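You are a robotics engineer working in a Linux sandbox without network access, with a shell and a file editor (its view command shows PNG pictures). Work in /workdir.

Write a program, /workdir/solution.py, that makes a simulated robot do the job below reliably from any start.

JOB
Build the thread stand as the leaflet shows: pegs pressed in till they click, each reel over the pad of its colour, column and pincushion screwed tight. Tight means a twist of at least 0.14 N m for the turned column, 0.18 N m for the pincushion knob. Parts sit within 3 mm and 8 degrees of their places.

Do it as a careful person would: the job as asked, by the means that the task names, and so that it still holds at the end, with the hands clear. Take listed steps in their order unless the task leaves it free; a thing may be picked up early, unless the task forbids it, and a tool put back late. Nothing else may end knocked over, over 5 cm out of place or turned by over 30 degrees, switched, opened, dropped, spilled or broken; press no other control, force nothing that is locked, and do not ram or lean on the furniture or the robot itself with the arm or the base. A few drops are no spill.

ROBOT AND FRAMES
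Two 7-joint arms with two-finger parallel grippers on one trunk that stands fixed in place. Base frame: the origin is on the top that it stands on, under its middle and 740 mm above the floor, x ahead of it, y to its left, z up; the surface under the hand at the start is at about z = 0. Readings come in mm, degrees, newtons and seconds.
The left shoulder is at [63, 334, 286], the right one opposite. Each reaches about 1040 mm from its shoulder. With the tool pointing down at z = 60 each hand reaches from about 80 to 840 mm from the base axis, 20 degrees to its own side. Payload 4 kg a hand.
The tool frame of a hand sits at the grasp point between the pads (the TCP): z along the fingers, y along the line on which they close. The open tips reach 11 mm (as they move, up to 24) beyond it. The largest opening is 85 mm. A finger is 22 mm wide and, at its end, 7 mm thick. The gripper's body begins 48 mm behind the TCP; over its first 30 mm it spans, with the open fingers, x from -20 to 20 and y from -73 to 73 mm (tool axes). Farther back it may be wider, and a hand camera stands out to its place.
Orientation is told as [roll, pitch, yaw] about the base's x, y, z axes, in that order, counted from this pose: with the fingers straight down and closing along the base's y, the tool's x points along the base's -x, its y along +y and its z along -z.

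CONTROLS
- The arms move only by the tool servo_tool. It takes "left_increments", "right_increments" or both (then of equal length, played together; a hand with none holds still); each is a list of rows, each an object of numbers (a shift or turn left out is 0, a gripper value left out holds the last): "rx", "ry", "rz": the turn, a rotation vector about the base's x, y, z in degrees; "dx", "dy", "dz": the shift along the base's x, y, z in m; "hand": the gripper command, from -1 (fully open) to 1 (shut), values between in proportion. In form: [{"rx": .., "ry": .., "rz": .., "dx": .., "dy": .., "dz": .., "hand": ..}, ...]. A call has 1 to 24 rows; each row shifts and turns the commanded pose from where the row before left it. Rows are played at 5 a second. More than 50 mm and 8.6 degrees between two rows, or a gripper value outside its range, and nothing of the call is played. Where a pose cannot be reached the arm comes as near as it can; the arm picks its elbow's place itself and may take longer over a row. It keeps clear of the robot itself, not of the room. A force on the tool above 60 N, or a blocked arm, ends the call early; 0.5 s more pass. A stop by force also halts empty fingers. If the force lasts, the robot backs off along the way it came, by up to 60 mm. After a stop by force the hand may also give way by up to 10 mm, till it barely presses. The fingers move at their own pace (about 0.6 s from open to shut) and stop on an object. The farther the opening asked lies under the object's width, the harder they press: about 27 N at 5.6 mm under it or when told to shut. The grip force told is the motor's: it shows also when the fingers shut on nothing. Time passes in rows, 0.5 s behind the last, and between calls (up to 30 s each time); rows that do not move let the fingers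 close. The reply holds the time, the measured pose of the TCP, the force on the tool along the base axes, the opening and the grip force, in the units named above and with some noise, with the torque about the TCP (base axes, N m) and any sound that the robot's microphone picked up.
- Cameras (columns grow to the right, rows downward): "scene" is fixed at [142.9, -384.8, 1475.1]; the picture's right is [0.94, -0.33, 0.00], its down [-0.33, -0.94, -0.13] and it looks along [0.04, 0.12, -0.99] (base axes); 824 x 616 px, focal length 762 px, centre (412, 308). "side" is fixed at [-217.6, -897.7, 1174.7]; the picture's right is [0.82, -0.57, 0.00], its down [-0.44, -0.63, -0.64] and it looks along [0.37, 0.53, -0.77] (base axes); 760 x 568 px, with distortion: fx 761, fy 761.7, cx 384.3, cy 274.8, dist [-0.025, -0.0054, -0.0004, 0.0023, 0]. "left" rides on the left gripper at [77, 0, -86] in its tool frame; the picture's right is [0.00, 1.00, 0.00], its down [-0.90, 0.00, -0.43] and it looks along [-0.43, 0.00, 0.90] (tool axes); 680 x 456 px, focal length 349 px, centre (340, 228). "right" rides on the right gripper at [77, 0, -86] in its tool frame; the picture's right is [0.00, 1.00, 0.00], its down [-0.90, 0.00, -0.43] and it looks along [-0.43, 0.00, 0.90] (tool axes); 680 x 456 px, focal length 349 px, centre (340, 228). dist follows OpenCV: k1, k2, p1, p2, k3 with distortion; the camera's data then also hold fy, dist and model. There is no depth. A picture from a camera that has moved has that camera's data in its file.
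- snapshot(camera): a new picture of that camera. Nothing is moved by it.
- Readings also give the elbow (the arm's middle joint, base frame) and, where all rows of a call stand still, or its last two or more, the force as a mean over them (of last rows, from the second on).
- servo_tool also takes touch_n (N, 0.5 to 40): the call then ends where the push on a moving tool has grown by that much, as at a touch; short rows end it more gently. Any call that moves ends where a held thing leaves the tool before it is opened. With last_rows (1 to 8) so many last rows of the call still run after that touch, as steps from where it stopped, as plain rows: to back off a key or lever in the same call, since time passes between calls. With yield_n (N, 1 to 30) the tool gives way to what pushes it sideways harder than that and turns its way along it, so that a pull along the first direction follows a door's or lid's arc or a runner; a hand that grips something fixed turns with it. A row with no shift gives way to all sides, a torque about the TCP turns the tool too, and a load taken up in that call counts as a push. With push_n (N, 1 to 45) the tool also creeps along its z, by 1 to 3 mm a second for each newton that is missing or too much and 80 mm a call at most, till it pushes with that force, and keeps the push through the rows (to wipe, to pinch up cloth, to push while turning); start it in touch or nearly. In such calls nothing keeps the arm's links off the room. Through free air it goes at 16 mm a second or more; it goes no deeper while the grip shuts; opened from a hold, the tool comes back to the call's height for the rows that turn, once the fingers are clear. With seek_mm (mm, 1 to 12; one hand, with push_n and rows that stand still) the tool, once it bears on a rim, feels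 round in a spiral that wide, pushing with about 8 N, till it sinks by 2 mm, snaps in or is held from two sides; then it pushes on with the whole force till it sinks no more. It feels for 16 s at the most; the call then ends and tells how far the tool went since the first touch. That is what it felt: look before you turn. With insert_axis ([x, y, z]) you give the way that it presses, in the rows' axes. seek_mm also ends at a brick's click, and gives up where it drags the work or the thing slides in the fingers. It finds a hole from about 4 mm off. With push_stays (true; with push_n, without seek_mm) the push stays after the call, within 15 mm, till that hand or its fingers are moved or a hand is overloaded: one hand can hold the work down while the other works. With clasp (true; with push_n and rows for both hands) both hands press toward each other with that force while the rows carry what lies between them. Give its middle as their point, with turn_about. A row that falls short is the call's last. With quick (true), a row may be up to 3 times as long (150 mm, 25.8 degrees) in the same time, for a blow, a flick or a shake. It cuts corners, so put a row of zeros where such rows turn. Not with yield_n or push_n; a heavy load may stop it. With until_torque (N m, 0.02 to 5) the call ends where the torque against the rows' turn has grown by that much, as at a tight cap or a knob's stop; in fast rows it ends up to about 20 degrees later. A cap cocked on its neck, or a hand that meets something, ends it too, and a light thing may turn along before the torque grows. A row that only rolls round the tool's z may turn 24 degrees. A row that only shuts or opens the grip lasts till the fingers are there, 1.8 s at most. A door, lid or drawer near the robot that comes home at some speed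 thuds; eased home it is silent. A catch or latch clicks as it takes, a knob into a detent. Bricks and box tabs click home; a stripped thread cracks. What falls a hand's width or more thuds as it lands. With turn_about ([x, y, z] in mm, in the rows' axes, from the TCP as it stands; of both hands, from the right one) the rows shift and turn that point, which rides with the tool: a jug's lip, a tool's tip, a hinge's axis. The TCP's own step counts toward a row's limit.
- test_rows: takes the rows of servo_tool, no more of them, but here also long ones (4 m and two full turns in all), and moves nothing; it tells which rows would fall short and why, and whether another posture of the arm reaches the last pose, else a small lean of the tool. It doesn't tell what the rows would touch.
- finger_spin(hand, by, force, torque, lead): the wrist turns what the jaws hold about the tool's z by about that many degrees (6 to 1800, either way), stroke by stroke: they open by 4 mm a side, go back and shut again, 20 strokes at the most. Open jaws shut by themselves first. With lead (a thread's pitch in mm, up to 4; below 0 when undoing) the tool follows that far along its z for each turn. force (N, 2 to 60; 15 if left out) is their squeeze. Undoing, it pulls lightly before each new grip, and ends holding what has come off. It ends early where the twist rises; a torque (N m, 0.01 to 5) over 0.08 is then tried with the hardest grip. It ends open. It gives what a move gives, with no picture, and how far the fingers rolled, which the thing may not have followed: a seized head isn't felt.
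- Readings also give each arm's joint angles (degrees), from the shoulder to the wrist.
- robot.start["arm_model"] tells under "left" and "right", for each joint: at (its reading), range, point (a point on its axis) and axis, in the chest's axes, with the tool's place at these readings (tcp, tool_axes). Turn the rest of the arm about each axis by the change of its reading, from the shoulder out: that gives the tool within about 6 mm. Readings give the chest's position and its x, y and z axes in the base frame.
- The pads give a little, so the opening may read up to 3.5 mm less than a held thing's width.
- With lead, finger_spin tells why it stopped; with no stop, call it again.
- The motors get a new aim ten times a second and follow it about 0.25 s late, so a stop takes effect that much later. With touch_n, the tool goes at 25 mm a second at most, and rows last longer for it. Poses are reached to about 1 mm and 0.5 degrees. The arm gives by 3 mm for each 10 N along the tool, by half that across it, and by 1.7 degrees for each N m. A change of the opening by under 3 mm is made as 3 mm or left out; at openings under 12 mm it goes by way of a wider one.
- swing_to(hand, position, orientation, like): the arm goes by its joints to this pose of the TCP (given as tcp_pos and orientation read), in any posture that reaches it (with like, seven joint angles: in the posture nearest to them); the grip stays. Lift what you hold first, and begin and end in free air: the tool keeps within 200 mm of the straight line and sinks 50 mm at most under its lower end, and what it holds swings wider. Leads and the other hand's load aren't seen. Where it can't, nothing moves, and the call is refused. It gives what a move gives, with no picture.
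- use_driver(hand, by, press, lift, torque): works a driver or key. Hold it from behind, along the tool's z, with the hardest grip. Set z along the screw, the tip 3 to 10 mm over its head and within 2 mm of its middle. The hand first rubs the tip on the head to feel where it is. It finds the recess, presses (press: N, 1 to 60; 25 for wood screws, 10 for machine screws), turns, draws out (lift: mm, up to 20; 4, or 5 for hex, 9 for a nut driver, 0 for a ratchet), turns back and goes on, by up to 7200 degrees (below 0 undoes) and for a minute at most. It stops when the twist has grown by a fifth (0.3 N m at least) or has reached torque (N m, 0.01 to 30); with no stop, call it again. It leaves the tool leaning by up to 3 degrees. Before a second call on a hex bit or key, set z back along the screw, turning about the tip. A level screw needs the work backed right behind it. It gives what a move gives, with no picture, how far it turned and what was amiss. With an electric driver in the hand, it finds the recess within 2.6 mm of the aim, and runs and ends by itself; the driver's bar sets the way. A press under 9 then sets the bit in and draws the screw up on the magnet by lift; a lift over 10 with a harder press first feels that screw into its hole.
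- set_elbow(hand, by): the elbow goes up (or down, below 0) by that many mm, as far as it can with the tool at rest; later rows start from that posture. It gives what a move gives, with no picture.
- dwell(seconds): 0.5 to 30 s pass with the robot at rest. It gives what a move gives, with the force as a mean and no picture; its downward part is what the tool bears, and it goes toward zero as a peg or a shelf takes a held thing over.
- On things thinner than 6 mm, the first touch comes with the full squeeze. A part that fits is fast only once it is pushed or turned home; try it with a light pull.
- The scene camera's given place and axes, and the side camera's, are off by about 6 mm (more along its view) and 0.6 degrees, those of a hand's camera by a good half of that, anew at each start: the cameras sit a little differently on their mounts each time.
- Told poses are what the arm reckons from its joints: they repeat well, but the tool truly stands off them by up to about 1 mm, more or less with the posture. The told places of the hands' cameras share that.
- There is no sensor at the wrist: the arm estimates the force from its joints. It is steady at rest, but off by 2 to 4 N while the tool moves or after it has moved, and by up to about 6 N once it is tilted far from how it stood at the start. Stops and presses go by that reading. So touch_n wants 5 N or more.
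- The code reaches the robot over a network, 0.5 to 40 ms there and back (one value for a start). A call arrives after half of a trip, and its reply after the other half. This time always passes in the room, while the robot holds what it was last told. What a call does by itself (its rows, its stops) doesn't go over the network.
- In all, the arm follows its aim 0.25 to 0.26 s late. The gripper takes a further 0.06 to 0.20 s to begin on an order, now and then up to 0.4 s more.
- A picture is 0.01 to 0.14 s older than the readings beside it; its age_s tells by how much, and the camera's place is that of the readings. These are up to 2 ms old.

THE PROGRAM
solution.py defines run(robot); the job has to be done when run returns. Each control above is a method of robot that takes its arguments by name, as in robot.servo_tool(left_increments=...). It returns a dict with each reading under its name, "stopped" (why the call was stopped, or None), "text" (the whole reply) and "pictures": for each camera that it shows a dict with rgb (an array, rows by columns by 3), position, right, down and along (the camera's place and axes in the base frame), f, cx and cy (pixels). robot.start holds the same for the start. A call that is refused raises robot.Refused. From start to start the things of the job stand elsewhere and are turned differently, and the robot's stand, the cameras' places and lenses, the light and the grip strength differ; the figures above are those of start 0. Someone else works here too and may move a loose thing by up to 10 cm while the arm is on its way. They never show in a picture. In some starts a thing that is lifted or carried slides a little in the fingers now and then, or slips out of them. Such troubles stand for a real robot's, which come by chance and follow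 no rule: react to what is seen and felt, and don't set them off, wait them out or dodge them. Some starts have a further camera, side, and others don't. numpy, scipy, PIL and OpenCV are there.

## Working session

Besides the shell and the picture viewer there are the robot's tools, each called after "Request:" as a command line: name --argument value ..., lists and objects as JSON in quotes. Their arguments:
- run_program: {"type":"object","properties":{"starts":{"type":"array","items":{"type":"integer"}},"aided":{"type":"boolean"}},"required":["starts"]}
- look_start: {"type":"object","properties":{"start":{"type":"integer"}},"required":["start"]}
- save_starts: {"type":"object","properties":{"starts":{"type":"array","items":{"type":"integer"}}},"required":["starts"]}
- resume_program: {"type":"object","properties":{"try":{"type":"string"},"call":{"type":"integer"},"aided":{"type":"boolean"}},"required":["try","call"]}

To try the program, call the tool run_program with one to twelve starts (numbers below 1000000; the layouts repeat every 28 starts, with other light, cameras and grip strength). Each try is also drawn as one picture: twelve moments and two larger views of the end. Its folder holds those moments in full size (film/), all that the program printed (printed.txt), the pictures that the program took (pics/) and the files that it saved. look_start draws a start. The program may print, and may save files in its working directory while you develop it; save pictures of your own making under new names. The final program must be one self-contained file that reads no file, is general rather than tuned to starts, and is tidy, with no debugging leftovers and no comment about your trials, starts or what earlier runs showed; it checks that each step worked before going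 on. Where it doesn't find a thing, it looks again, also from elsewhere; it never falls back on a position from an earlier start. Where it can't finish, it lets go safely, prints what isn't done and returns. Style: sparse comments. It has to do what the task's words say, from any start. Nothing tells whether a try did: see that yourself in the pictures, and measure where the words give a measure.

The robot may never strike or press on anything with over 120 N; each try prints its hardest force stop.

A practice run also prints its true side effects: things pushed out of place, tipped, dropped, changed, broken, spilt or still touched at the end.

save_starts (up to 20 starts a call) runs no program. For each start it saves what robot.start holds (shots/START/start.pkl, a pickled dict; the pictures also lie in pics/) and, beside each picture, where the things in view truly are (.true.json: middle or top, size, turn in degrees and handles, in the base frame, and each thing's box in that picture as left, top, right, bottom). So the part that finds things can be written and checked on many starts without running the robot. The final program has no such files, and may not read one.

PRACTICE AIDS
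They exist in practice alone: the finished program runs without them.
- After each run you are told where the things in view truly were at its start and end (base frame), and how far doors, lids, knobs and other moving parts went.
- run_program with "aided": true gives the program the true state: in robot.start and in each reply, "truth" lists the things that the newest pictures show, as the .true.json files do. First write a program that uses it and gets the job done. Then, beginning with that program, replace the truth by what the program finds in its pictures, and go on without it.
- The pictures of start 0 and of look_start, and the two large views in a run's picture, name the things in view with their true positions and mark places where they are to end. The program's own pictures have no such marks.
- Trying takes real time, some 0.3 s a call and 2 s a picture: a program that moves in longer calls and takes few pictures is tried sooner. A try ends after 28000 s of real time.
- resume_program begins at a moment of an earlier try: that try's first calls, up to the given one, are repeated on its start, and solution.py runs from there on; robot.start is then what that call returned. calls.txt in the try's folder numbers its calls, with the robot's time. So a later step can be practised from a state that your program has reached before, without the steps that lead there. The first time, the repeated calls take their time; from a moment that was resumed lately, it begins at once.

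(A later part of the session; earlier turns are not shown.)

View /workdir/my/side.png

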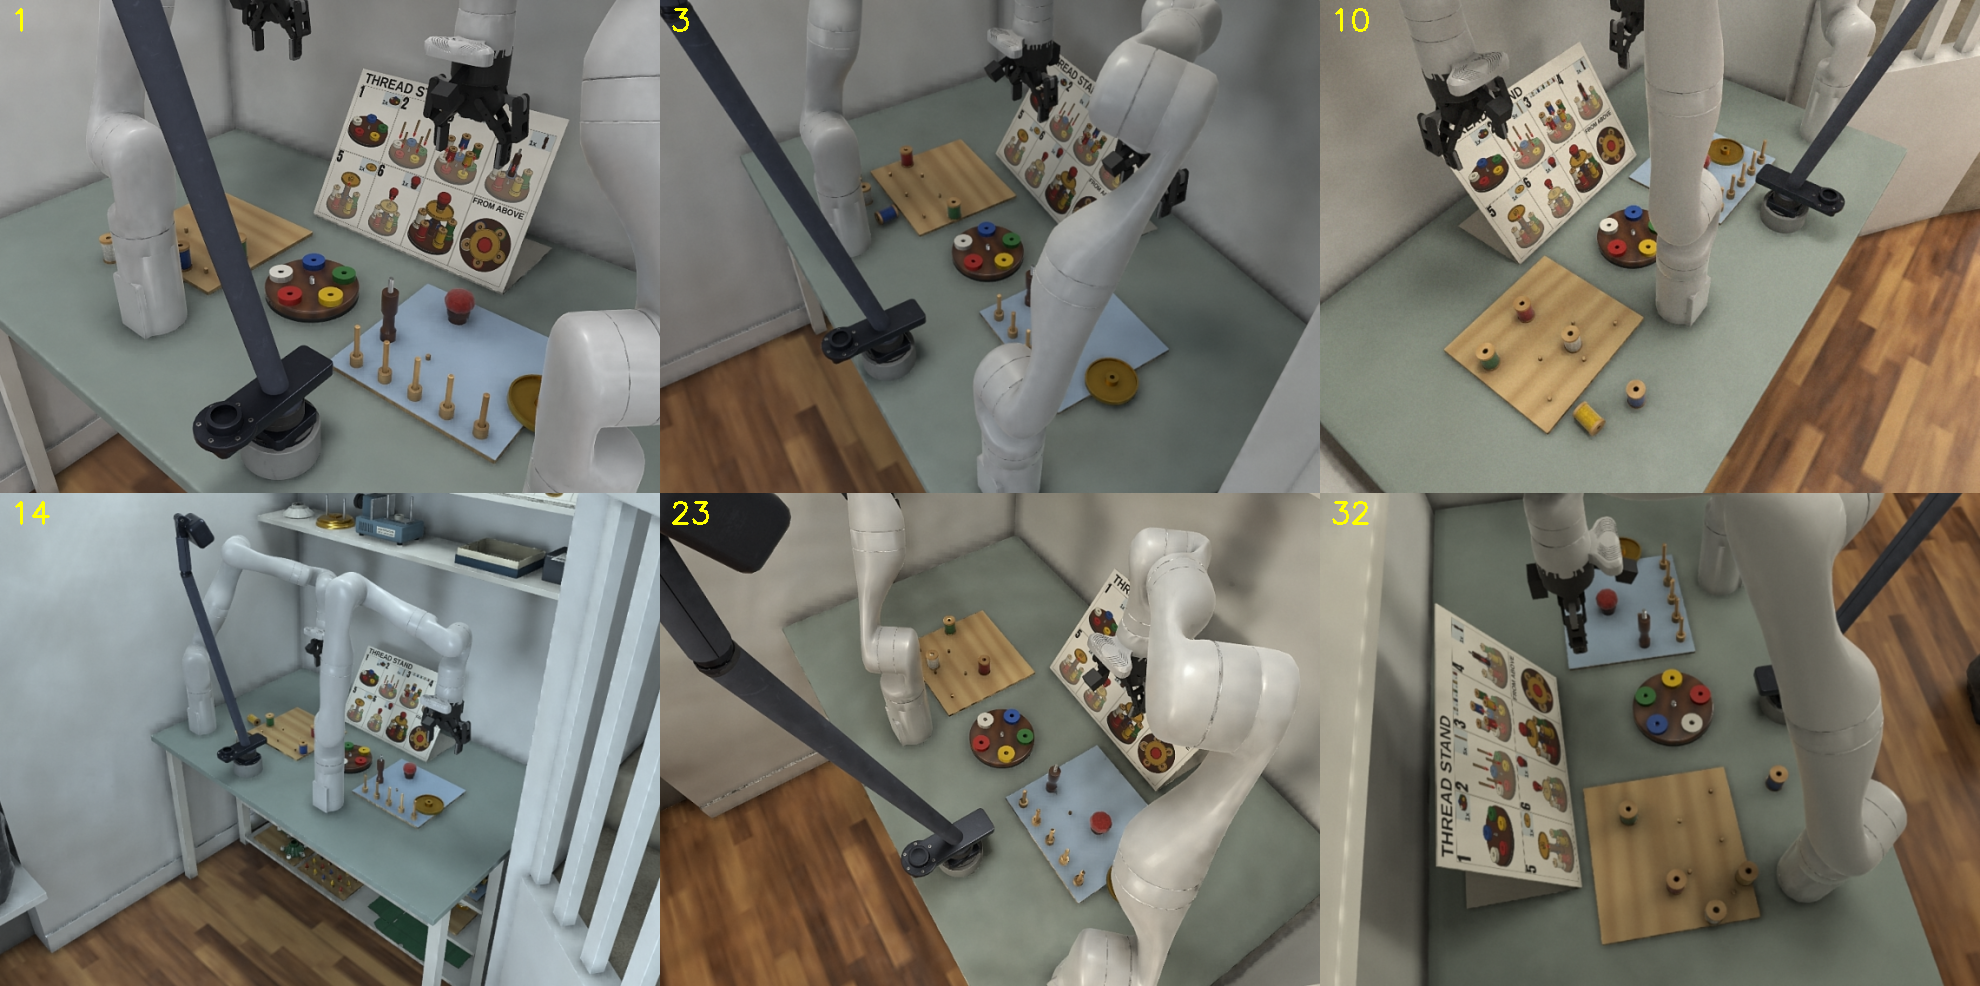

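View /workdir/my/left.png

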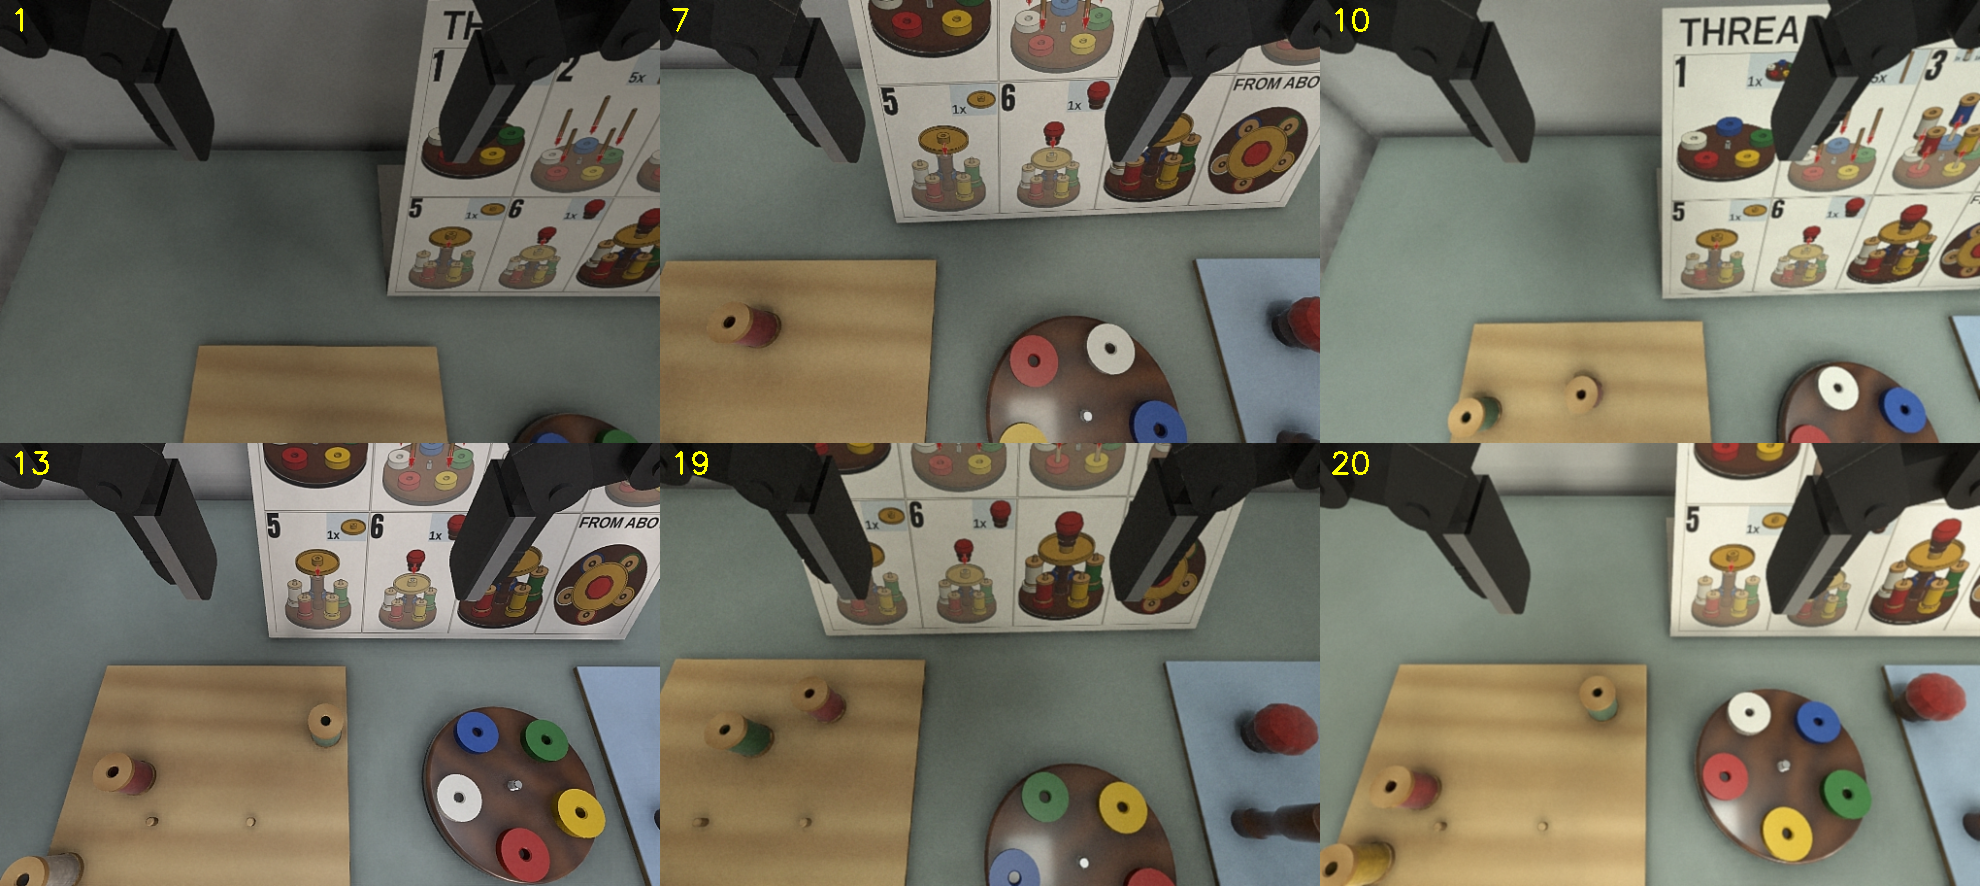

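```bash
cd /workdir; cat > /tmp/t.py <<'E'
import json,pickle,numpy as np
from scipy.spatial.transform import Rotation as Ro
np.set_printoptions(precision=2,suppress=True,linewidth=200)
R0=np.diag([-1.,1,-1])
for s in range(0,40,2):
    st=pickle.load(open(f'shots/{s}/start.pkl','rb'))
    o=[]
    for h in ['left','right']:
        p=st['pictures'][h]; R=Ro.from_euler('xyz',st[h+'_orientation'],degrees=True).as_matrix()@R0
        o.append(f"{R.T@(p['position']-st[h+'_tcp_pos'])} {R.T@p['along']} f{p['f']} {p['rgb'].shape[:2]} {p['cx']} {p.get('dist')}")
    p=st['pictures']['scene']
    print(s,*o,'| sc',p['f'],p['rgb'].shape[:2],p.get('dist'),p.get('model'))
for s in range(0,40,3):
    st=pickle.load(open(f'shots/{s}/start.pkl','rb'))
    print(s,st['left_joint angles'],st['right_joint angles'],st['arm_model']['left']['point'][0],st['arm_model']['right']['point'][0], st['left_orientation'],st['right_orientation'])
E
python3 /tmp/t.py; python3 -c "import numba" ; python3 -c "import torch"; python3 -c "import skimage"; python3 -c "import matplotlib; print('mpl')"; which gcc; free -g
```

```text
0 [ 76.     0.03 -86.7 ] [-0.43  0.    0.9 ] f349.0 (456, 680) 340.0 None [ 76.6   -0.67 -86.7 ] [-0.43  0.    0.9 ] f349.0 (456, 680) 340.0 None | sc 761.6 (616, 824) None None
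2 [ 76.4  -0.3 -86.7] [-0.43 -0.    0.9 ] f349.0 (456, 680) 340.0 None [ 77.6   -0.68 -86.6 ] [-0.43 -0.    0.9 ] f349.0 (456, 680) 340.0 None | sc 613.5 (616, 824) None None
4 [ 76.9    0.83 -86.3 ] [-0.43 -0.    0.9 ] f349.0 (456, 680) 340.0 None [ 76.15   0.08 -86.73] [-0.43 -0.    0.9 ] f349.0 (456, 680) 340.0 None | sc 670.4 (616, 824) None None
6 [ 77.7   0.5 -86.7] [-0.43 -0.    0.9 ] f349.0 (456, 680) 340.0 None [ 76.25   0.8  -86.63] [-0.43 -0.    0.9 ] f349.0 (456, 680) 340.0 None | sc 494.1 (616, 824) None None
8 [ 76.2   0.3 -86.8] [-0.43 -0.    0.9 ] f349.0 (456, 680) 340.0 None [ 76.1  -0.7 -86.3] [-0.43  0.    0.9 ] f349.0 (456, 680) 340.0 None | sc 547.6 (616, 824) None None
10 [ 77.4   0.1 -86.5] [-0.43  0.    0.9 ] f349.0 (456, 680) 340.0 None [ 76.7   0.6 -86.3] [-0.43  0.    0.9 ] f349.0 (456, 680) 340.0 None | sc 564.8 (616, 824) None None
12 [ 77.4   0.4 -86.5] [-0.43  0.    0.9 ] f349.0 (456, 680) 340.0 None [ 76.1   0.5 -86.8] [-0.43  0.    0.9 ] f349.0 (456, 680) 340.0 None | sc 530.2 (616, 824) None None
14 [ 76.9   0.6 -86.5] [-0.43  0.    0.9 ] f349.0 (456, 680) 340.0 None [ 76.6   0.1 -86.6] [-0.43  0.    0.9 ] f349.0 (456, 680) 340.0 None | sc 549.2 (616, 824) None None
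16 [ 77.4   0.5 -86.6] [-0.43  0.    0.9 ] f349.0 (456, 680) 340.0 None [ 76.3   0.5 -86.7] [-0.43 -0.    0.9 ] f349.0 (456, 680) 340.0 None | sc 839.3 (616, 824) None None
18 [ 77.05  -0.72 -86.93] [-0.43  0.    0.9 ] f349.0 (456, 680) 340.0 None [ 77.3   0.5 -86.7] [-0.43  0.    0.9 ] f349.0 (456, 680) 340.0 None | sc 544.7 (616, 824) None None
20 [ 77.     0.63 -86.5 ] [-0.43 -0.    0.9 ] f349.0 (456, 680) 340.0 None [ 76.15   0.3  -86.77] [-0.43 -0.    0.9 ] f349.0 (456, 680) 340.0 None | sc 617.0 (616, 824) None None
22 [ 77.    -0.87 -86.6 ] [-0.43 -0.    0.9 ] f349.0 (456, 680) 340.0 None [ 77.5    0.35 -86.8 ] [-0.43 -0.    0.9 ] f349.0 (456, 680) 340.0 None | sc 520.7 (616, 824) None None
24 [ 76.45   0.78 -86.74] [-0.43 -0.    0.9 ] f349.0 (456, 680) 340.0 None [ 76.2  -0.8 -86.7] [-0.43 -0.    0.9 ] f349.0 (456, 680) 340.0 None | sc 846.2 (616, 824) None None
26 [ 76.15  -0.75 -86.57] [-0.43  0.    0.9 ] f349.0 (456, 680) 340.0 None [ 77.85  -0.6  -86.94] [-0.43  0.    0.9 ] f349.0 (456, 680) 340.0 None | sc 546.1 (616, 824) None None
28 [ 76.9  -0.8 -86.6] [-0.43  0.    0.9 ] f349.0 (456, 680) 340.0 None [ 77.4   -0.15 -86.7 ] [-0.43  0.    0.9 ] f349.0 (456, 680) 340.0 None | sc 548.3 (616, 824) None None
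30 [ 77.4   -0.56 -86.5 ] [-0.43 -0.    0.9 ] f349.0 (456, 680) 340.0 None [ 77.5    0.35 -86.6 ] [-0.43 -0.    0.9 ] f349.0 (456, 680) 340.0 None | sc 728.1 (616, 824) None None
32 [ 77.    0.6 -86.5] [-0.43 -0.    0.9 ] f349.0 (456, 680) 340.0 None [ 76.65   0.07 -86.57] [-0.43 -0.    0.9 ] f349.0 (456, 680) 340.0 None | sc 312.6 (616, 824) None None
34 [ 77.3   0.2 -86.6] [-0.43 -0.    0.9 ] f349.0 (456, 680) 340.0 None [ 76.55   0.68 -86.87] [-0.43 -0.    0.9 ] f349.0 (456, 680) 340.0 None | sc 629.3 (616, 824) None None
36 [ 76.8   -0.67 -86.5 ] [-0.43 -0.    0.9 ] f349.0 (456, 680) 340.0 None [ 77.75   0.08 -86.74] [-0.43 -0.    0.9 ] f349.0 (456, 680) 340.0 None | sc 547.4 (616, 824) None None
38 [ 76.25  -0.6  -86.83] [-0.43  0.    0.9 ] f349.0 (456, 680) 340.0 None [ 77.5   -0.25 -86.5 ] [-0.43 -0.    0.9 ] f349.0 (456, 680) 340.0 None | sc 674.3 (616, 824) None None
0 [38.3, 44.6, 3.5, 36.0, -2.5, 99.4, 143.8] [32.3, 14.0, 65.4, 90.1, -12.6, 84.1, -146.2] [60.0, 330.0, -128.3] [60.0, -330.0, -128.3] [0.0, 0.0, 0.1] [-0.2, 0.0, 0.1]
3 [2.1, 13.8, -26.1, 90.2, 6.2, 77.4, 151.1] [-2.2, 19.6, -39.5, 86.1, 12.6, 78.7, 141.8] [60.0, 330.0, -128.3] [60.0, -330.0, -128.3] [0.0, 0.0, 0.0] [0.1, -0.1, 0.0]
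6 [32.7, 44.2, -11.4, 45.4, 7.9, 91.0, 139.2] [6.6, 19.5, 41.5, 95.5, -13.6, 70.1, -142.1] [60.0, 330.0, -128.3] [60.0, -330.0, -128.3] [0.0, 0.0, 0.0] [0.0, -0.1, 0.0]
9 [47.3, 36.9, 3.9, 45.4, -2.4, 97.7, 135.5] [23.1, 20.1, 56.8, 102.3, -18.1, 67.5, -140.7] [60.0, 330.0, -128.3] [60.0, -330.0, -128.3] [0.0, 0.0, 0.1] [0.0, 0.1, 0.2]
12 [49.9, 37.0, 9.6, 48.3, -5.8, 95.1, 137.3] [9.2, 13.1, 37.0, 100.8, -8.4, 68.9, -149.9] [60.0, 330.0, -128.3] [60.0, -330.0, -128.3] [0.0, 0.0, 0.0] [0.0, 0.0, 0.0]
15 [28.9, 38.9, -9.4, 51.6, 5.9, 89.8, 143.7] [-104.8, 9.6, -43.0, 103.1, 6.9, 69.9, -120.2] [60.0, 330.0, -128.3] [60.0, -330.0, -128.3] [0.0, 0.0, 0.1] [0.0, 0.0, 0.0]
18 [24.0, 38.0, -17.7, 50.4, 10.8, 92.8, 142.4] [108.0, -37.6, 72.9, 98.8, 35.7, 93.2, 143.1] [60.0, 330.0, -128.3] [60.0, -330.0, -128.3] [-0.1, -0.1, 0.1] [0.0, 0.0, 0.0]
21 [40.6, 47.0, 3.9, 38.8, -2.8, 94.2, 141.8] [12.8, 9.6, 45.4, 92.5, -7.0, 80.9, -146.6] [60.0, 330.0, -128.3] [60.0, -330.0, -128.3] [0.0, 0.0, 0.1] [0.1, 0.0, 0.0]
24 [-14.6, 28.0, 26.1, 82.9, -12.6, 72.0, -138.2] [50.5, 25.9, -0.1, 73.3, 0.1, 80.8, 129.4] [60.0, 330.0, -128.3] [60.0, -330.0, -128.3] [-0.1, -0.1, 0.1] [0.0, 0.0, 0.0]
27 [33.8, 44.3, -9.3, 39.7, 6.5, 96.3, 140.2] [0.8, 7.2, 32.8, 91.1, -3.9, 82.8, -147.9] [60.0, 330.0, -128.3] [60.0, -330.0, -128.3] [0.0, 0.0, 0.0] [-0.1, 0.0, -0.1]
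30 [39.5, 28.7, -17.7, 79.9, 8.8, 72.7, 122.2] [28.4, 21.9, 60.8, 96.1, -19.9, 73.8, -143.6] [60.0, 330.0, -128.3] [60.0, -330.0, -128.3] [0.0, 0.0, 0.1] [0.1, 0.0, 0.0]
33 [52.7, 27.4, 0.5, 66.0, -0.2, 86.5, 127.8] [6.8, 21.0, 43.0, 95.2, -15.2, 69.8, -140.4] [60.0, 330.0, -128.3] [60.0, -330.0, -128.3] [0.0, -0.1, 0.0] [0.1, 0.0, 0.0]
36 [54.9, 27.2, 6.7, 79.1, -3.2, 73.9, 132.0] [-21.8, 24.6, 20.2, 81.3, -8.5, 75.4, -137.5] [60.0, 330.0, -128.3] [60.0, -330.0, -128.3] [0.0, 0.0, 0.1] [-0.1, -0.1, 0.1]
39 [36.2, 47.2, -8.8, 32.0, 6.6, 101.1, 139.1] [50.5, 23.8, 89.5, 104.6, -24.6, 76.4, -134.9] [60.0, 330.0, -128.3] [60.0, -330.0, -128.3] [0.0, 0.0, 0.0] [0.0, 0.0, 0.1]
               total        used        free      shared  buff/cache   available
Mem:               3           0           3           0           0           3
Swap:              0           0           0Traceback (most recent call last):
  File "<string>", line 1, in <module>
    import numba
ModuleNotFoundError: No module named 'numba'
Traceback (most recent call last):
  File "<string>", line 1, in <module>
    import torch
ModuleNotFoundError: No module named 'torch'
Traceback (most recent call last):
  File "<string>", line 1, in <module>
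    import skimage
ModuleNotFoundError: No module named 'skimage'
Traceback (most recent call last):
  File "<string>", line 1, in <module>
    import matplotlib; print('mpl')
    ^^^^^^^^^^^^^^^^^
ModuleNotFoundError: No module named 'matplotlib'
which: no gcc in (/usr/local/sbin:/usr/local/bin:/usr/sbin:/usr/bin:/sbin:/bin)
```

```bash
mkdir -p /workdir/dev; cd /workdir/dev; cat > base0.py <<'E'
import pickle
import numpy as np
import cv2
from scipy.spatial.transform import Rotation as Rot
np.set_printoptions(precision=2, suppress=True, linewidth=200)
R0 = np.diag([-1.0, 1.0, -1.0])
def rot(ax, d):
    return Rot.from_euler(ax, d, degrees=True).as_matrix()
def pose_R(yaw, pitch=0.0):
    return rot('z', yaw) @ rot('y', pitch) @ R0
def rpy(R):
    return [float(v) for v in Rot.from_matrix(R @ R0).as_euler('xyz', degrees=True)]
class X:
    def __init__(s, robot):
        s.r = robot; s.last = robot.start; s.n = 0; s.log = []
    def upd(s, o):
        s.last = {**s.last, **o}; return o
    def p(s, h): return np.array(s.last[h + '_tcp_pos'], float)
    def R(s, h): return rot('xyz', s.last[h + '_orientation']) @ R0
    def rows(s, h, p, R, step=45., ang=8., hand=None):
        d = np.array(p, float) - s.p(h)
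        w = Rot.from_matrix(R @ s.R(h).T).as_rotvec(degrees=True)
        n = int(max(1, np.ceil(np.linalg.norm(d) / step), np.ceil(np.linalg.norm(w) / ang)))
        r = dict(dx=d[0] / n / 1e3, dy=d[1] / n / 1e3, dz=d[2] / n / 1e3, rx=w[0] / n, ry=w[1] / n, rz=w[2] / n)
        if hand is not None: r['hand'] = hand
        return [dict(r) for _ in range(n)]
    def servo(s, h, rows, **k):
        for i in range(0, len(rows), 24):
            o = s.upd(s.r.servo_tool(**{h + '_increments': rows[i:i + 24]}, **k))
            if o['stopped']: break
        return o
    def go(s, h, p, R=None, step=45., hand=None, **k):
        R = s.R(h) if R is None else R
        o = s.servo(h, s.rows(h, p, R, step, hand=hand), **k)
        s.say(h, 'go %s' % np.array(p), o)
        return o
    def say(s, h, tag, o):
        extra = [l for l in o['text'].split('\n') if not l.startswith(('left_', 'right_', 'chest', 'time_s'))]
        L = s.last
        print(f"[{L['time_s']}] {h[0]} {tag} -> {L[h+'_tcp_pos']} {L[h+'_orientation']} F{L[h+'_ft_force']} T{L[h+'_torque']} w{L[h+'_width']} g{L[h+'_grasp_force']} q{L[h+'_joint angles']} {o['stopped']} {extra}")
    def swing(s, h, p, R, like=None):
        k = {} if like is None else dict(like=[float(v) for v in like])
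        try:
            o = s.upd(s.r.swing_to(hand=h, position=[float(v) for v in p], orientation=rpy(R), **k))
        except s.r.Refused as e:
            print('refused', p, e); return None
        s.say(h, 'swing %s' % np.array(p), o); return o
    def snap(s, cam, name):
        o = s.upd(s.r.snapshot(camera=cam))
        pic = o['pictures'][cam]
        pickle.dump({k: v for k, v in o.items()}, open(name + '.pkl', 'wb'))
        cv2.imwrite(name + '.png', pic['rgb'][:, :, ::-1])
        return pic
    def look(s, h, tgt, dist, yaw, pitch, name):
        R = pose_R(yaw, pitch)
        c = np.array(tgt, float) - R @ np.array([-0.43, 0, 0.903]) * dist
        p = c - R @ np.array([77, 0, -86.5])
        s.go(h, p, R)
        return s.snap(h, name)
def truth(o):
    T = {}
    for t in o['truth']['things'] if isinstance(o['truth'], dict) else o['truth']:
        T.setdefault(t['name'], []).append(t)
    return T
E
cat > e1.py <<'E'
def run(robot):
    x = X(robot)
    print(type(robot.start['truth']), str(robot.start['truth'])[:600])
    o = x.go('left', [330, -69, 330], pose_R(0))
    print(o.keys()); print(o['text'])
    x.look('left', [560, -50, 133], 330, 0, -25, 'leaf')
    x.go('left', [330, -69, 250], pose_R(0))
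    x.look('left', [297, -69, 25], 200, 0, 25, 'foot_top')
    x.look('left', [297, -69, 25], 170, 0, -30, 'foot_side')
    x.go('left', [330, -69, 250], pose_R(0))
    x.go('left', [380, 150, 250], pose_R(0))
    x.look('left', [415, 126, 31], 170, 0, -35, 'reel_side')
    x.look('left', [415, 126, 31], 170, 0, 20, 'reel_top')
    x.go('left', [380, 250, 300], pose_R(0))
    x.go('right', [380, -350, 300], pose_R(0))
    x.look('right', [315, -408, 20], 200, 0, 25, 'dish_top')
    x.go('right', [380, -350, 300], pose_R(0))
    x.swing('right', [380, -350, 300], pose_R(-170))
    x.look('right', [315, -408, 20], 190, -170, -35, 'dish_side')
    x.look('right', [225, -330, 40], 240, -170, -35, 'pegs_side')
    x.go('right', [400, -350, 250], pose_R(-170))
    x.look('right', [300, -230, 63], 240, -170, -40, 'col_side')
    x.go('right', [430, -300, 250], pose_R(-170))
    x.look('right', [373, -274, 33], 180, -170, -35, 'knob_side')
    x.go('right', [430, -300, 250], pose_R(-170))
E
cat base0.py e1.py > ../solution.py
```

```text
(no output)
```

Request:
run_program --starts '[9]' --aided true

```text
start 9: the program ran to its end; ended at 45 s after 31 calls; force stops 0; side effects: none; picture: runs/003_start9/film.png
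truly, at the start (base frame, mm): thread stand foot middle [297.0, -69.0, 18.0], turned -84.0 degrees; red cotton reel middle [415.0, 126.0, 31.0], turned -25.0 degrees; yellow cotton reel middle [151.0, 241.0, 23.0], turned 99.0 degrees; green cotton reel middle [367.0, 195.0, 31.0], turned 147.0 degrees; blue cotton reel middle [151.0, 108.0, 23.0], turned -80.0 degrees; white cotton reel middle [206.0, 196.0, 31.0], turned 57.0 degrees; pin dish middle [315.0, -408.0, 16.0], turned -90.0 degrees; wooden peg middle [225.0, -230.0, 42.0], turned -90.0 degrees; wooden peg middle [225.0, -280.0, 42.0], turned -90.0 degrees; wooden peg middle [225.0, -330.0, 42.0], turned -90.0 degrees; wooden peg middle [225.0, -380.0, 42.0], turned -90.0 degrees; wooden peg middle [225.0, -430.0, 42.0], turned -90.0 degrees; turned column middle [300.0, -230.0, 63.0], turned -90.0 degrees; pincushion knob middle [373.0, -274.0, 33.0], turned -179.0 degrees; thread stand board middle [330.0, -330.0, 12.0], turned -90.0 degrees; thread stand leaflet middle [589.0, -50.0, 133.0], turned -92.0 degrees
truly, at the end (base frame, mm): thread stand foot middle [297.0, -69.0, 18.0], turned -84.0 degrees; red cotton reel middle [415.0, 126.0, 31.0], turned -25.0 degrees; yellow cotton reel middle [151.0, 241.0, 23.0], turned 99.0 degrees; green cotton reel middle [367.0, 195.0, 31.0], turned 147.0 degrees; blue cotton reel middle [151.0, 108.0, 23.0], turned -80.0 degrees; white cotton reel middle [206.0, 196.0, 31.0], turned 57.0 degrees; pin dish middle [315.0, -408.0, 16.0], turned -90.0 degrees; wooden peg middle [225.0, -230.0, 42.0], turned -90.0 degrees; wooden peg middle [225.0, -280.0, 42.0], turned -90.0 degrees; wooden peg middle [225.0, -330.0, 42.0], turned -90.0 degrees; wooden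 peg middle [225.0, -380.0, 42.0], turned -90.0 degrees; wooden peg middle [225.0, -430.0, 42.0], turned -90.0 degrees; turned column middle [300.0, -230.0, 63.0], turned -90.0 degrees; pincushion knob middle [373.0, -274.0, 33.0], turned -179.0 degrees; thread stand board middle [330.0, -330.0, 12.0], turned -90.0 degrees; reel board middle [330.0, 200.0, 9.0], turned -90.0 degrees
.8, 71.9, -172.8] None ["right joints allow a turn about the tool's z of: [0.0, -350.0]"]
[22.0] r go [ 346.61 -408.    109.09] -> [346.8, -408.8, 108.4] [0.2, 25.1, -0.3] F[-0.4, 0.9, -1.0] T[-0.34, 0.13, 0.14] w85.1 g0.0 q[20.9, 40.9, 48.3, 109.8, -20.6, 66.9, -142.0] None ["right joints allow a turn about the tool's z of: [80.0, -360.0]"]
[23.6] r go [ 380 -350  300] -> [380.3, -349.8, 301.3] [-0.2, -0.1, 0.0] F[0.4, 0.4, -2.2] T[-0.18, 0.2, 0.0] w85.1 g0.0 q[51.9, 2.5, 58.7, 106.3, -2.1, 72.2, -172.5] None ["right joints allow a turn about the tool's z of: [0.0, -350.0]"]
[33.6] r swing [ 380 -350  300] -> [380.1, -350.1, 300.2] [-0.2, -0.2, -170.3] F[0.6, -0.4, -0.9] T[0.07, 0.2, -0.07] w85.1 g0.1 q[-6.3, 3.2, -2.4, 104.7, 0.0, 72.4, 13.6] None []
[35.2] r go [ 366.84 -398.86   86.99] -> [366.0, -399.0, 86.5] [0.2, -35.0, -169.7] F[0.3, 0.3, -1.0] T[-0.21, 0.2, 0.06] w85.1 g0.1 q[-3.9, 43.8, 0.9, 98.9, 8.6, 71.6, 9.8] None ["right joints allow a turn about the tool's z of: [260.0, -220.0]"]
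[36.5] r go [ 319.69 -313.3   131.64] -> [320.2, -312.8, 131.6] [-0.1, -34.6, -170.0] F[0.0, -0.4, -2.0] T[-0.14, -0.03, -0.04] w85.1 g0.1 q[4.3, 34.7, -2.4, 106.6, 3.3, 73.3, 1.3] None ["right joints allow a turn about the tool's z of: [260.0, -250.0]"]
[38.1] r go [ 400 -350  250] -> [400.0, -350.8, 250.9] [0.0, -0.1, -169.9] F[-0.6, 1.2, -1.3] T[-0.25, 0.19, -0.1] w85.1 g0.0 q[-5.1, 8.4, -1.6, 108.4, 0.3, 63.4, 13.5] None ["right joints allow a turn about the tool's z of: [190.0, -170.0]"]
[39.8] r go [ 402.2  -211.98  145.91] -> [401.8, -210.9, 145.1] [0.2, -40.1, -170.2] F[-0.4, 0.5, -1.2] T[-0.32, 0.21, -0.07] w85.1 g0.0 q[12.9, 47.5, -5.4, 79.7, -1.1, 92.7, -7.7] None ["right joints allow a turn about the tool's z of: [220.0, -230.0]"]
[41.6] r go [ 430 -300  250] -> [430.5, -300.7, 250.3] [0.1, 0.1, -169.8] F[0.0, 1.1, -1.3] T[-0.29, 0.09, -0.04] w85.1 g0.1 q[1.0, 12.3, -4.1, 103.7, 1.0, 64.0, 4.7] None ["right joints allow a turn about the tool's z of: [190.0, -180.0]"]
[43.1] r go [ 416.27 -266.37   95.06] -> [416.2, -265.2, 95.2] [-0.2, -35.1, -170.3] F[-1.1, 1.1, 0.3] T[-0.05, -0.13, 0.14] w85.1 g0.1 q[7.9, 48.4, -3.5, 85.6, 1.7, 81.2, -2.1] None ["right joints allow a turn about the tool's z of: [230.0, -230.0]"]
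[45.4] r go [ 430 -300  250] -> [430.6, -300.6, 250.4] [0.3, 0.0, -169.9] F[-0.5, 1.2, -1.8] T[-0.34, -0.05, -0.08] w85.1 g0.1 q[1.1, 12.3, -4.2, 103.6, 1.3, 64.1, 4.4] None ["right joints allow a turn about the tool's z of: [190.0, -180.0]"]
```

```bash
cd /workdir; ls -R runs | head -70; head -c 5000 runs/003_start9/printed.txt; head -20 runs/003_start9/calls.txt
```

```text
runs:
003_start9

runs/003_start9:
calls.txt
col_side.pkl
col_side.png
dish_side.pkl
dish_side.png
dish_top.pkl
dish_top.png
film
film.png
foot_side.pkl
foot_side.png
foot_top.pkl
foot_top.png
knob_side.pkl
knob_side.png
leaf.pkl
leaf.png
pegs_side.pkl
pegs_side.png
pics
printed.txt
reel_side.pkl
reel_side.png
reel_top.pkl
reel_top.png
solution.py

runs/003_start9/film:
00_0s.png
01_5s.png
02_5s.png
03_11s.png
04_17s.png
05_22s.png
06_22s.png
07_34s.png
08_40s.png
09_45s.png
10_45s.png
11_45s.png

runs/003_start9/pics:
000_left.json
000_left.png
000_right.json
000_right.png
000_scene.json
000_scene.png
000_side.json
000_side.png
003_left.json
003_left.png
007_left.json
007_left.png
009_left.json
009_left.png
014_left.json
014_left.png
017_left.json
017_left.png
022_right.json
022_right.png
027_right.json
027_right.png
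029_right.json
029_right.png
<class 'list'> [{'name': 'thread stand foot', 'centre': [297.0, -69.0, 18.0], 'size': [156.0, 156.0, 35.0], 'yaw': -84.0, 'tilt': 0, 'foot_top_z': [0.0, 35.0]}, {'name': 'red cotton reel', 'centre': [415.0, 126.0, 31.0], 'size': [32.0, 32.0, 46.0], 'yaw': -25.0, 'tilt': 0, 'foot_top_z': [8.0, 54.0]}, {'name': 'yellow cotton reel', 'centre': [151.0, 241.0, 23.0], 'size': [32.0, 32.0, 46.0], 'yaw': 99.0, 'tilt': 0, 'foot_top_z': [0.0, 46.0]}, {'name': 'green cotton reel', 'centre': [367.0, 195.0, 31.0], 'size': [32.0, 32.0, 46.0], 'yaw': 147.0, 'tilt': 0, 'foot_top_z': [8.0, 54.0]}, {'name': 'blue cotton reel'
[1.3] l go [330 -69 330] -> [329.9, -69.3, 330.8] [-0.1, -0.1, 0.0] F[1.9, -0.6, 0.8] T[0.19, 0.34, -0.05] w85.1 g0.0 q[56.3, 23.6, 0.7, 72.1, -0.2, 84.2, 124.4] None ["left joints allow a turn about the tool's z of: [60.0, -340.0]"]
dict_keys(['stopped', 'text', 'time_s', 'left_tcp_pos', 'left_orientation', 'left_ft_force', 'left_torque', 'left_width', 'left_grasp_force', 'left_joint angles', 'left_elbow', 'right_tcp_pos', 'right_orientation', 'right_ft_force', 'right_torque', 'right_width', 'right_grasp_force', 'right_joint angles', 'right_elbow', "left joints allow a turn about the tool's z of", 'chest position', 'chest axes', 'truth', 'pictures'])
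time_s: 1.3
left_tcp_pos: [329.9, -69.3, 330.8]
left_orientation: [-0.1, -0.1, 0.0]
left_ft_force: [1.9, -0.6, 0.8]
left_torque: [0.19, 0.34, -0.05]
left_width: 85.1
left_grasp_force: 0.0
left_joint angles: [56.3, 23.6, 0.7, 72.1, -0.2, 84.2, 124.4]
left_elbow: [157.9, 192.9, 671.0]
right_tcp_pos: [429.4, -456.4, 247.0]
right_orientation: [0.0, 0.1, 0.2]
right_ft_force: [-0.3, 0.3, -0.1]
right_torque: [-0.04, -0.03, 0.02]
right_width: 85.1
right_grasp_force: 0.1
right_joint angles: [23.1, 20.1, 56.7, 102.2, -18.1, 67.5, -140.7]
right_elbow: [201.0, -279.1, 678.9]
left joints allow a turn about the tool's z of: [60.0, -340.0]
chest position: [-0.0, 0.1, 285.6]
chest axes: [[1.0, 0.0, 0.0], [0.0, 1.0, 0.0], [0.0, 0.0, 1.0]]
[2.6] l go [411.8  -50.   297.25] -> [412.8, -49.7, 296.2] [-0.1, -24.5, -0.1] F[1.4, -0.6, -0.8] T[0.1, 0.28, -0.07] w85.1 g0.0 q[64.9, 19.8, 7.9, 89.5, 20.9, 58.9, 113.4] None ["left joints allow a turn about the tool's z of: [70.0, -360.0]"]
[4.2] l go [330 -69 250] -> [329.3, -69.4, 250.8] [0.3, -0.4, 0.1] F[0.5, 0.2, 0.1] T[-0.04, 0.08, -0.13] w85.1 g0.0 q[56.1, 26.1, 0.0, 83.1, 0.5, 70.9, 123.5] None ["left joints allow a turn about the tool's z of: [100.0, -350.0]"]
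[5.5] l go [328.61 -69.   114.09] -> [328.9, -69.2, 113.8] [-0.2, 25.0, -0.1] F[0.8, -0.9, 0.8] T[0.17, -0.08, -0.08] w85.1 g0.1 q[42.0, 47.0, -5.1, 78.0, -14.7, 73.4, 140.5] None ["left joints allow a turn about the tool's z of: [90.0, -350.0]"]
[7.4] l go [266.87 -69.    84.98] -> [265.6, -68.8, 85.2] [0.0, -30.1, 0.0] F[-0.6, -0.3, -1.8] T[0.12, 0.09, -0.14] w85.1 g0.1 q[105.8, 39.2, 33.4, 115.5, 21.2, 26.1, 81.6] None ["left joints allow a turn about the tool's z of: [130.0, -50.0]"]
[9.0] l go [330 -69 250] -> [330.5, -68.6, 250.2] [-0.2, 0.1, -0.3] F[-0.5, 0.1, 0.8] T[0.02, 0.0, -0.06] w85.1 g0.1 q[64.2, 26.1, 13.2, 83.7, -6.3, 70.8, 130.1] None ["left joints allow a turn about the tool's z of: [50.0, -350.0]"]
[11.2] l go [380 150 250] -> [379.9, 148.9, 249.9] [0.0, 0.1, 0.2] F[-1.3, 0.4, -0.6] T[-0.02, -0.2, -0.22] w85.1 g0.0 q[44.6, 11.8, 18.6, 104.8, -4.2, 64.2, 155.3] None ["left joints allow a turn about the tool's z of: [20.0, -360.0]"]
[13.5] l go [379.76 126.    88.13] -> [380.8, 125.4, 87.8] [0.0, -34.8, 0.2] F[-0.9, -0.2, 0.2] T[-0.12, 0.12, -0.07] w85.1 g0.0 q[94.1, 39.5, 56.1, 143.8, 22.6, -13.2, 104.8] None ["left joints allow a turn about the tool's z of: [120.0, -360.0]"]
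[16.7] l go [441.58 126.    92.63] -> [440.3, 126.5, 92.0] [0.0, 19.6, -0.3] F[0.6, -1.0, -0.5] T[0.17, 0.07, -0.03] w85.1 g0.1 q[11.7, 45.3, -18.7, 87.4, 4.8, 66.7, 150.5] None ["left joints allow a turn about the tool's z of: [70.0, -360.0]"]
[19.2] l go [380 250 300] -> [381.1, 250.2, 300.7] [-0.1, 0.2, 0.2] F[1.0, -0.3, -1.5] T[0.13, 0.13, -0.05] w85.1 g0.0 q[-3.4, 5.2, -18.5, 102.7, 1.6, 72.5, 164.3] None ["left joints allow a turn about the tool's z of: [10.0, -340.0]"]
[20.4] r go [ 380 -350  300] -> [379.2, -349.7, 299.9] [-0.2, -0.2, 0.2] F[-1.0, 0.9, -1.9] T[-0.15, -0.06, 0.08] w85.1 g0.0 q[49.6, 2.3, 56.0, 106.6, -1.8, 71.9, -172.8] None ["right joints allow a turn about the tool's z of: [0.0, -350.0]"]
[22.0] r go [ 346.61 -408.    109.09] -> [346.8, -408.8, 108.4] [0.2, 25.1, -0.3] F[-0.4, 0.9, -1.0] T[-0.34, 0.13, 0.14] w85.1 g0.0 q[20.9, 40.9, 48.3, 109.8, -20.6, 66.9, -142.0] None ["right joints allow a turn about the tool's z of: [80.0, -360.0]"]
[23.6] r go [ 380 -350  300] -> [380.3, -349.8, 301.3] [-0.2, -0.1, 0.0] F[0.4, 0.4, -2.2] T[-0.18, 0.2, 0.0] w85.1 g0.0 q[51.9, 2.5, 58.7, 106.3, -2.1, 72.2, -172.5] None ["right joints allow a turn about the tool's z of: [0.0, -350.0]"]
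[33.6] r swing [ 380 -350  300] -> [380.1, -350.1, 300.2] [-0.2, -0.2, -170.3] F[0.61 1.3 s servo_tool
2 2.6 s servo_tool
3 2.7 s snapshot
4 4.2 s servo_tool
5 5.5 s servo_tool
6 5.5 s snapshot
7 7.4 s servo_tool
8 7.5 s snapshot
9 9.0 s servo_tool
10 11.2 s servo_tool
11 13.5 s servo_tool
12 13.5 s snapshot
13 16.7 s servo_tool
14 16.7 s snapshot
15 19.2 s servo_tool
16 20.4 s servo_tool
17 22.0 s servo_tool
18 22.0 s snapshot
19 23.6 s servo_tool
20 33.6 s swing_to
```

```bash
cd /workdir; cat > dev/mont.py <<'E'
import sys,cv2,numpy as np
out,cols,w=sys.argv[1],int(sys.argv[2]),int(sys.argv[3])
ims=[]
for f in sys.argv[4:]:
    r=f.endswith(':r'); f=f[:-2] if r else f
    im=cv2.imread(f)
    if r: im=cv2.rotate(im,cv2.ROTATE_180)
    h=int(round(im.shape[0]*w/im.shape[1]))
    im=cv2.resize(im,(w,h),interpolation=cv2.INTER_AREA if w<im.shape[1] else cv2.INTER_CUBIC)
    cv2.putText(im,f.split('/')[-1][:-4],(5,18),0,0.55,(0,255,255),1); ims.append(im)
H=max(i.shape[0] for i in ims)
ims=[np.pad(i,((0,H-i.shape[0]),(0,0),(0,0))) for i in ims]
while len(ims)%cols: ims.append(np.zeros_like(ims[0]))
cv2.imwrite(out,np.vstack([np.hstack(ims[i:i+cols]) for i in range(0,len(ims),cols)]))
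E
d=runs/003_start9; python3 dev/mont.py my/a.png 1 1360 $d/leaf.png:r; python3 dev/mont.py my/b.png 3 660 $d/{foot_top,foot_side,reel_side,reel_top,dish_top,dish_side,pegs_side,col_side,knob_side}.png:r
```

```text
(no output)
```

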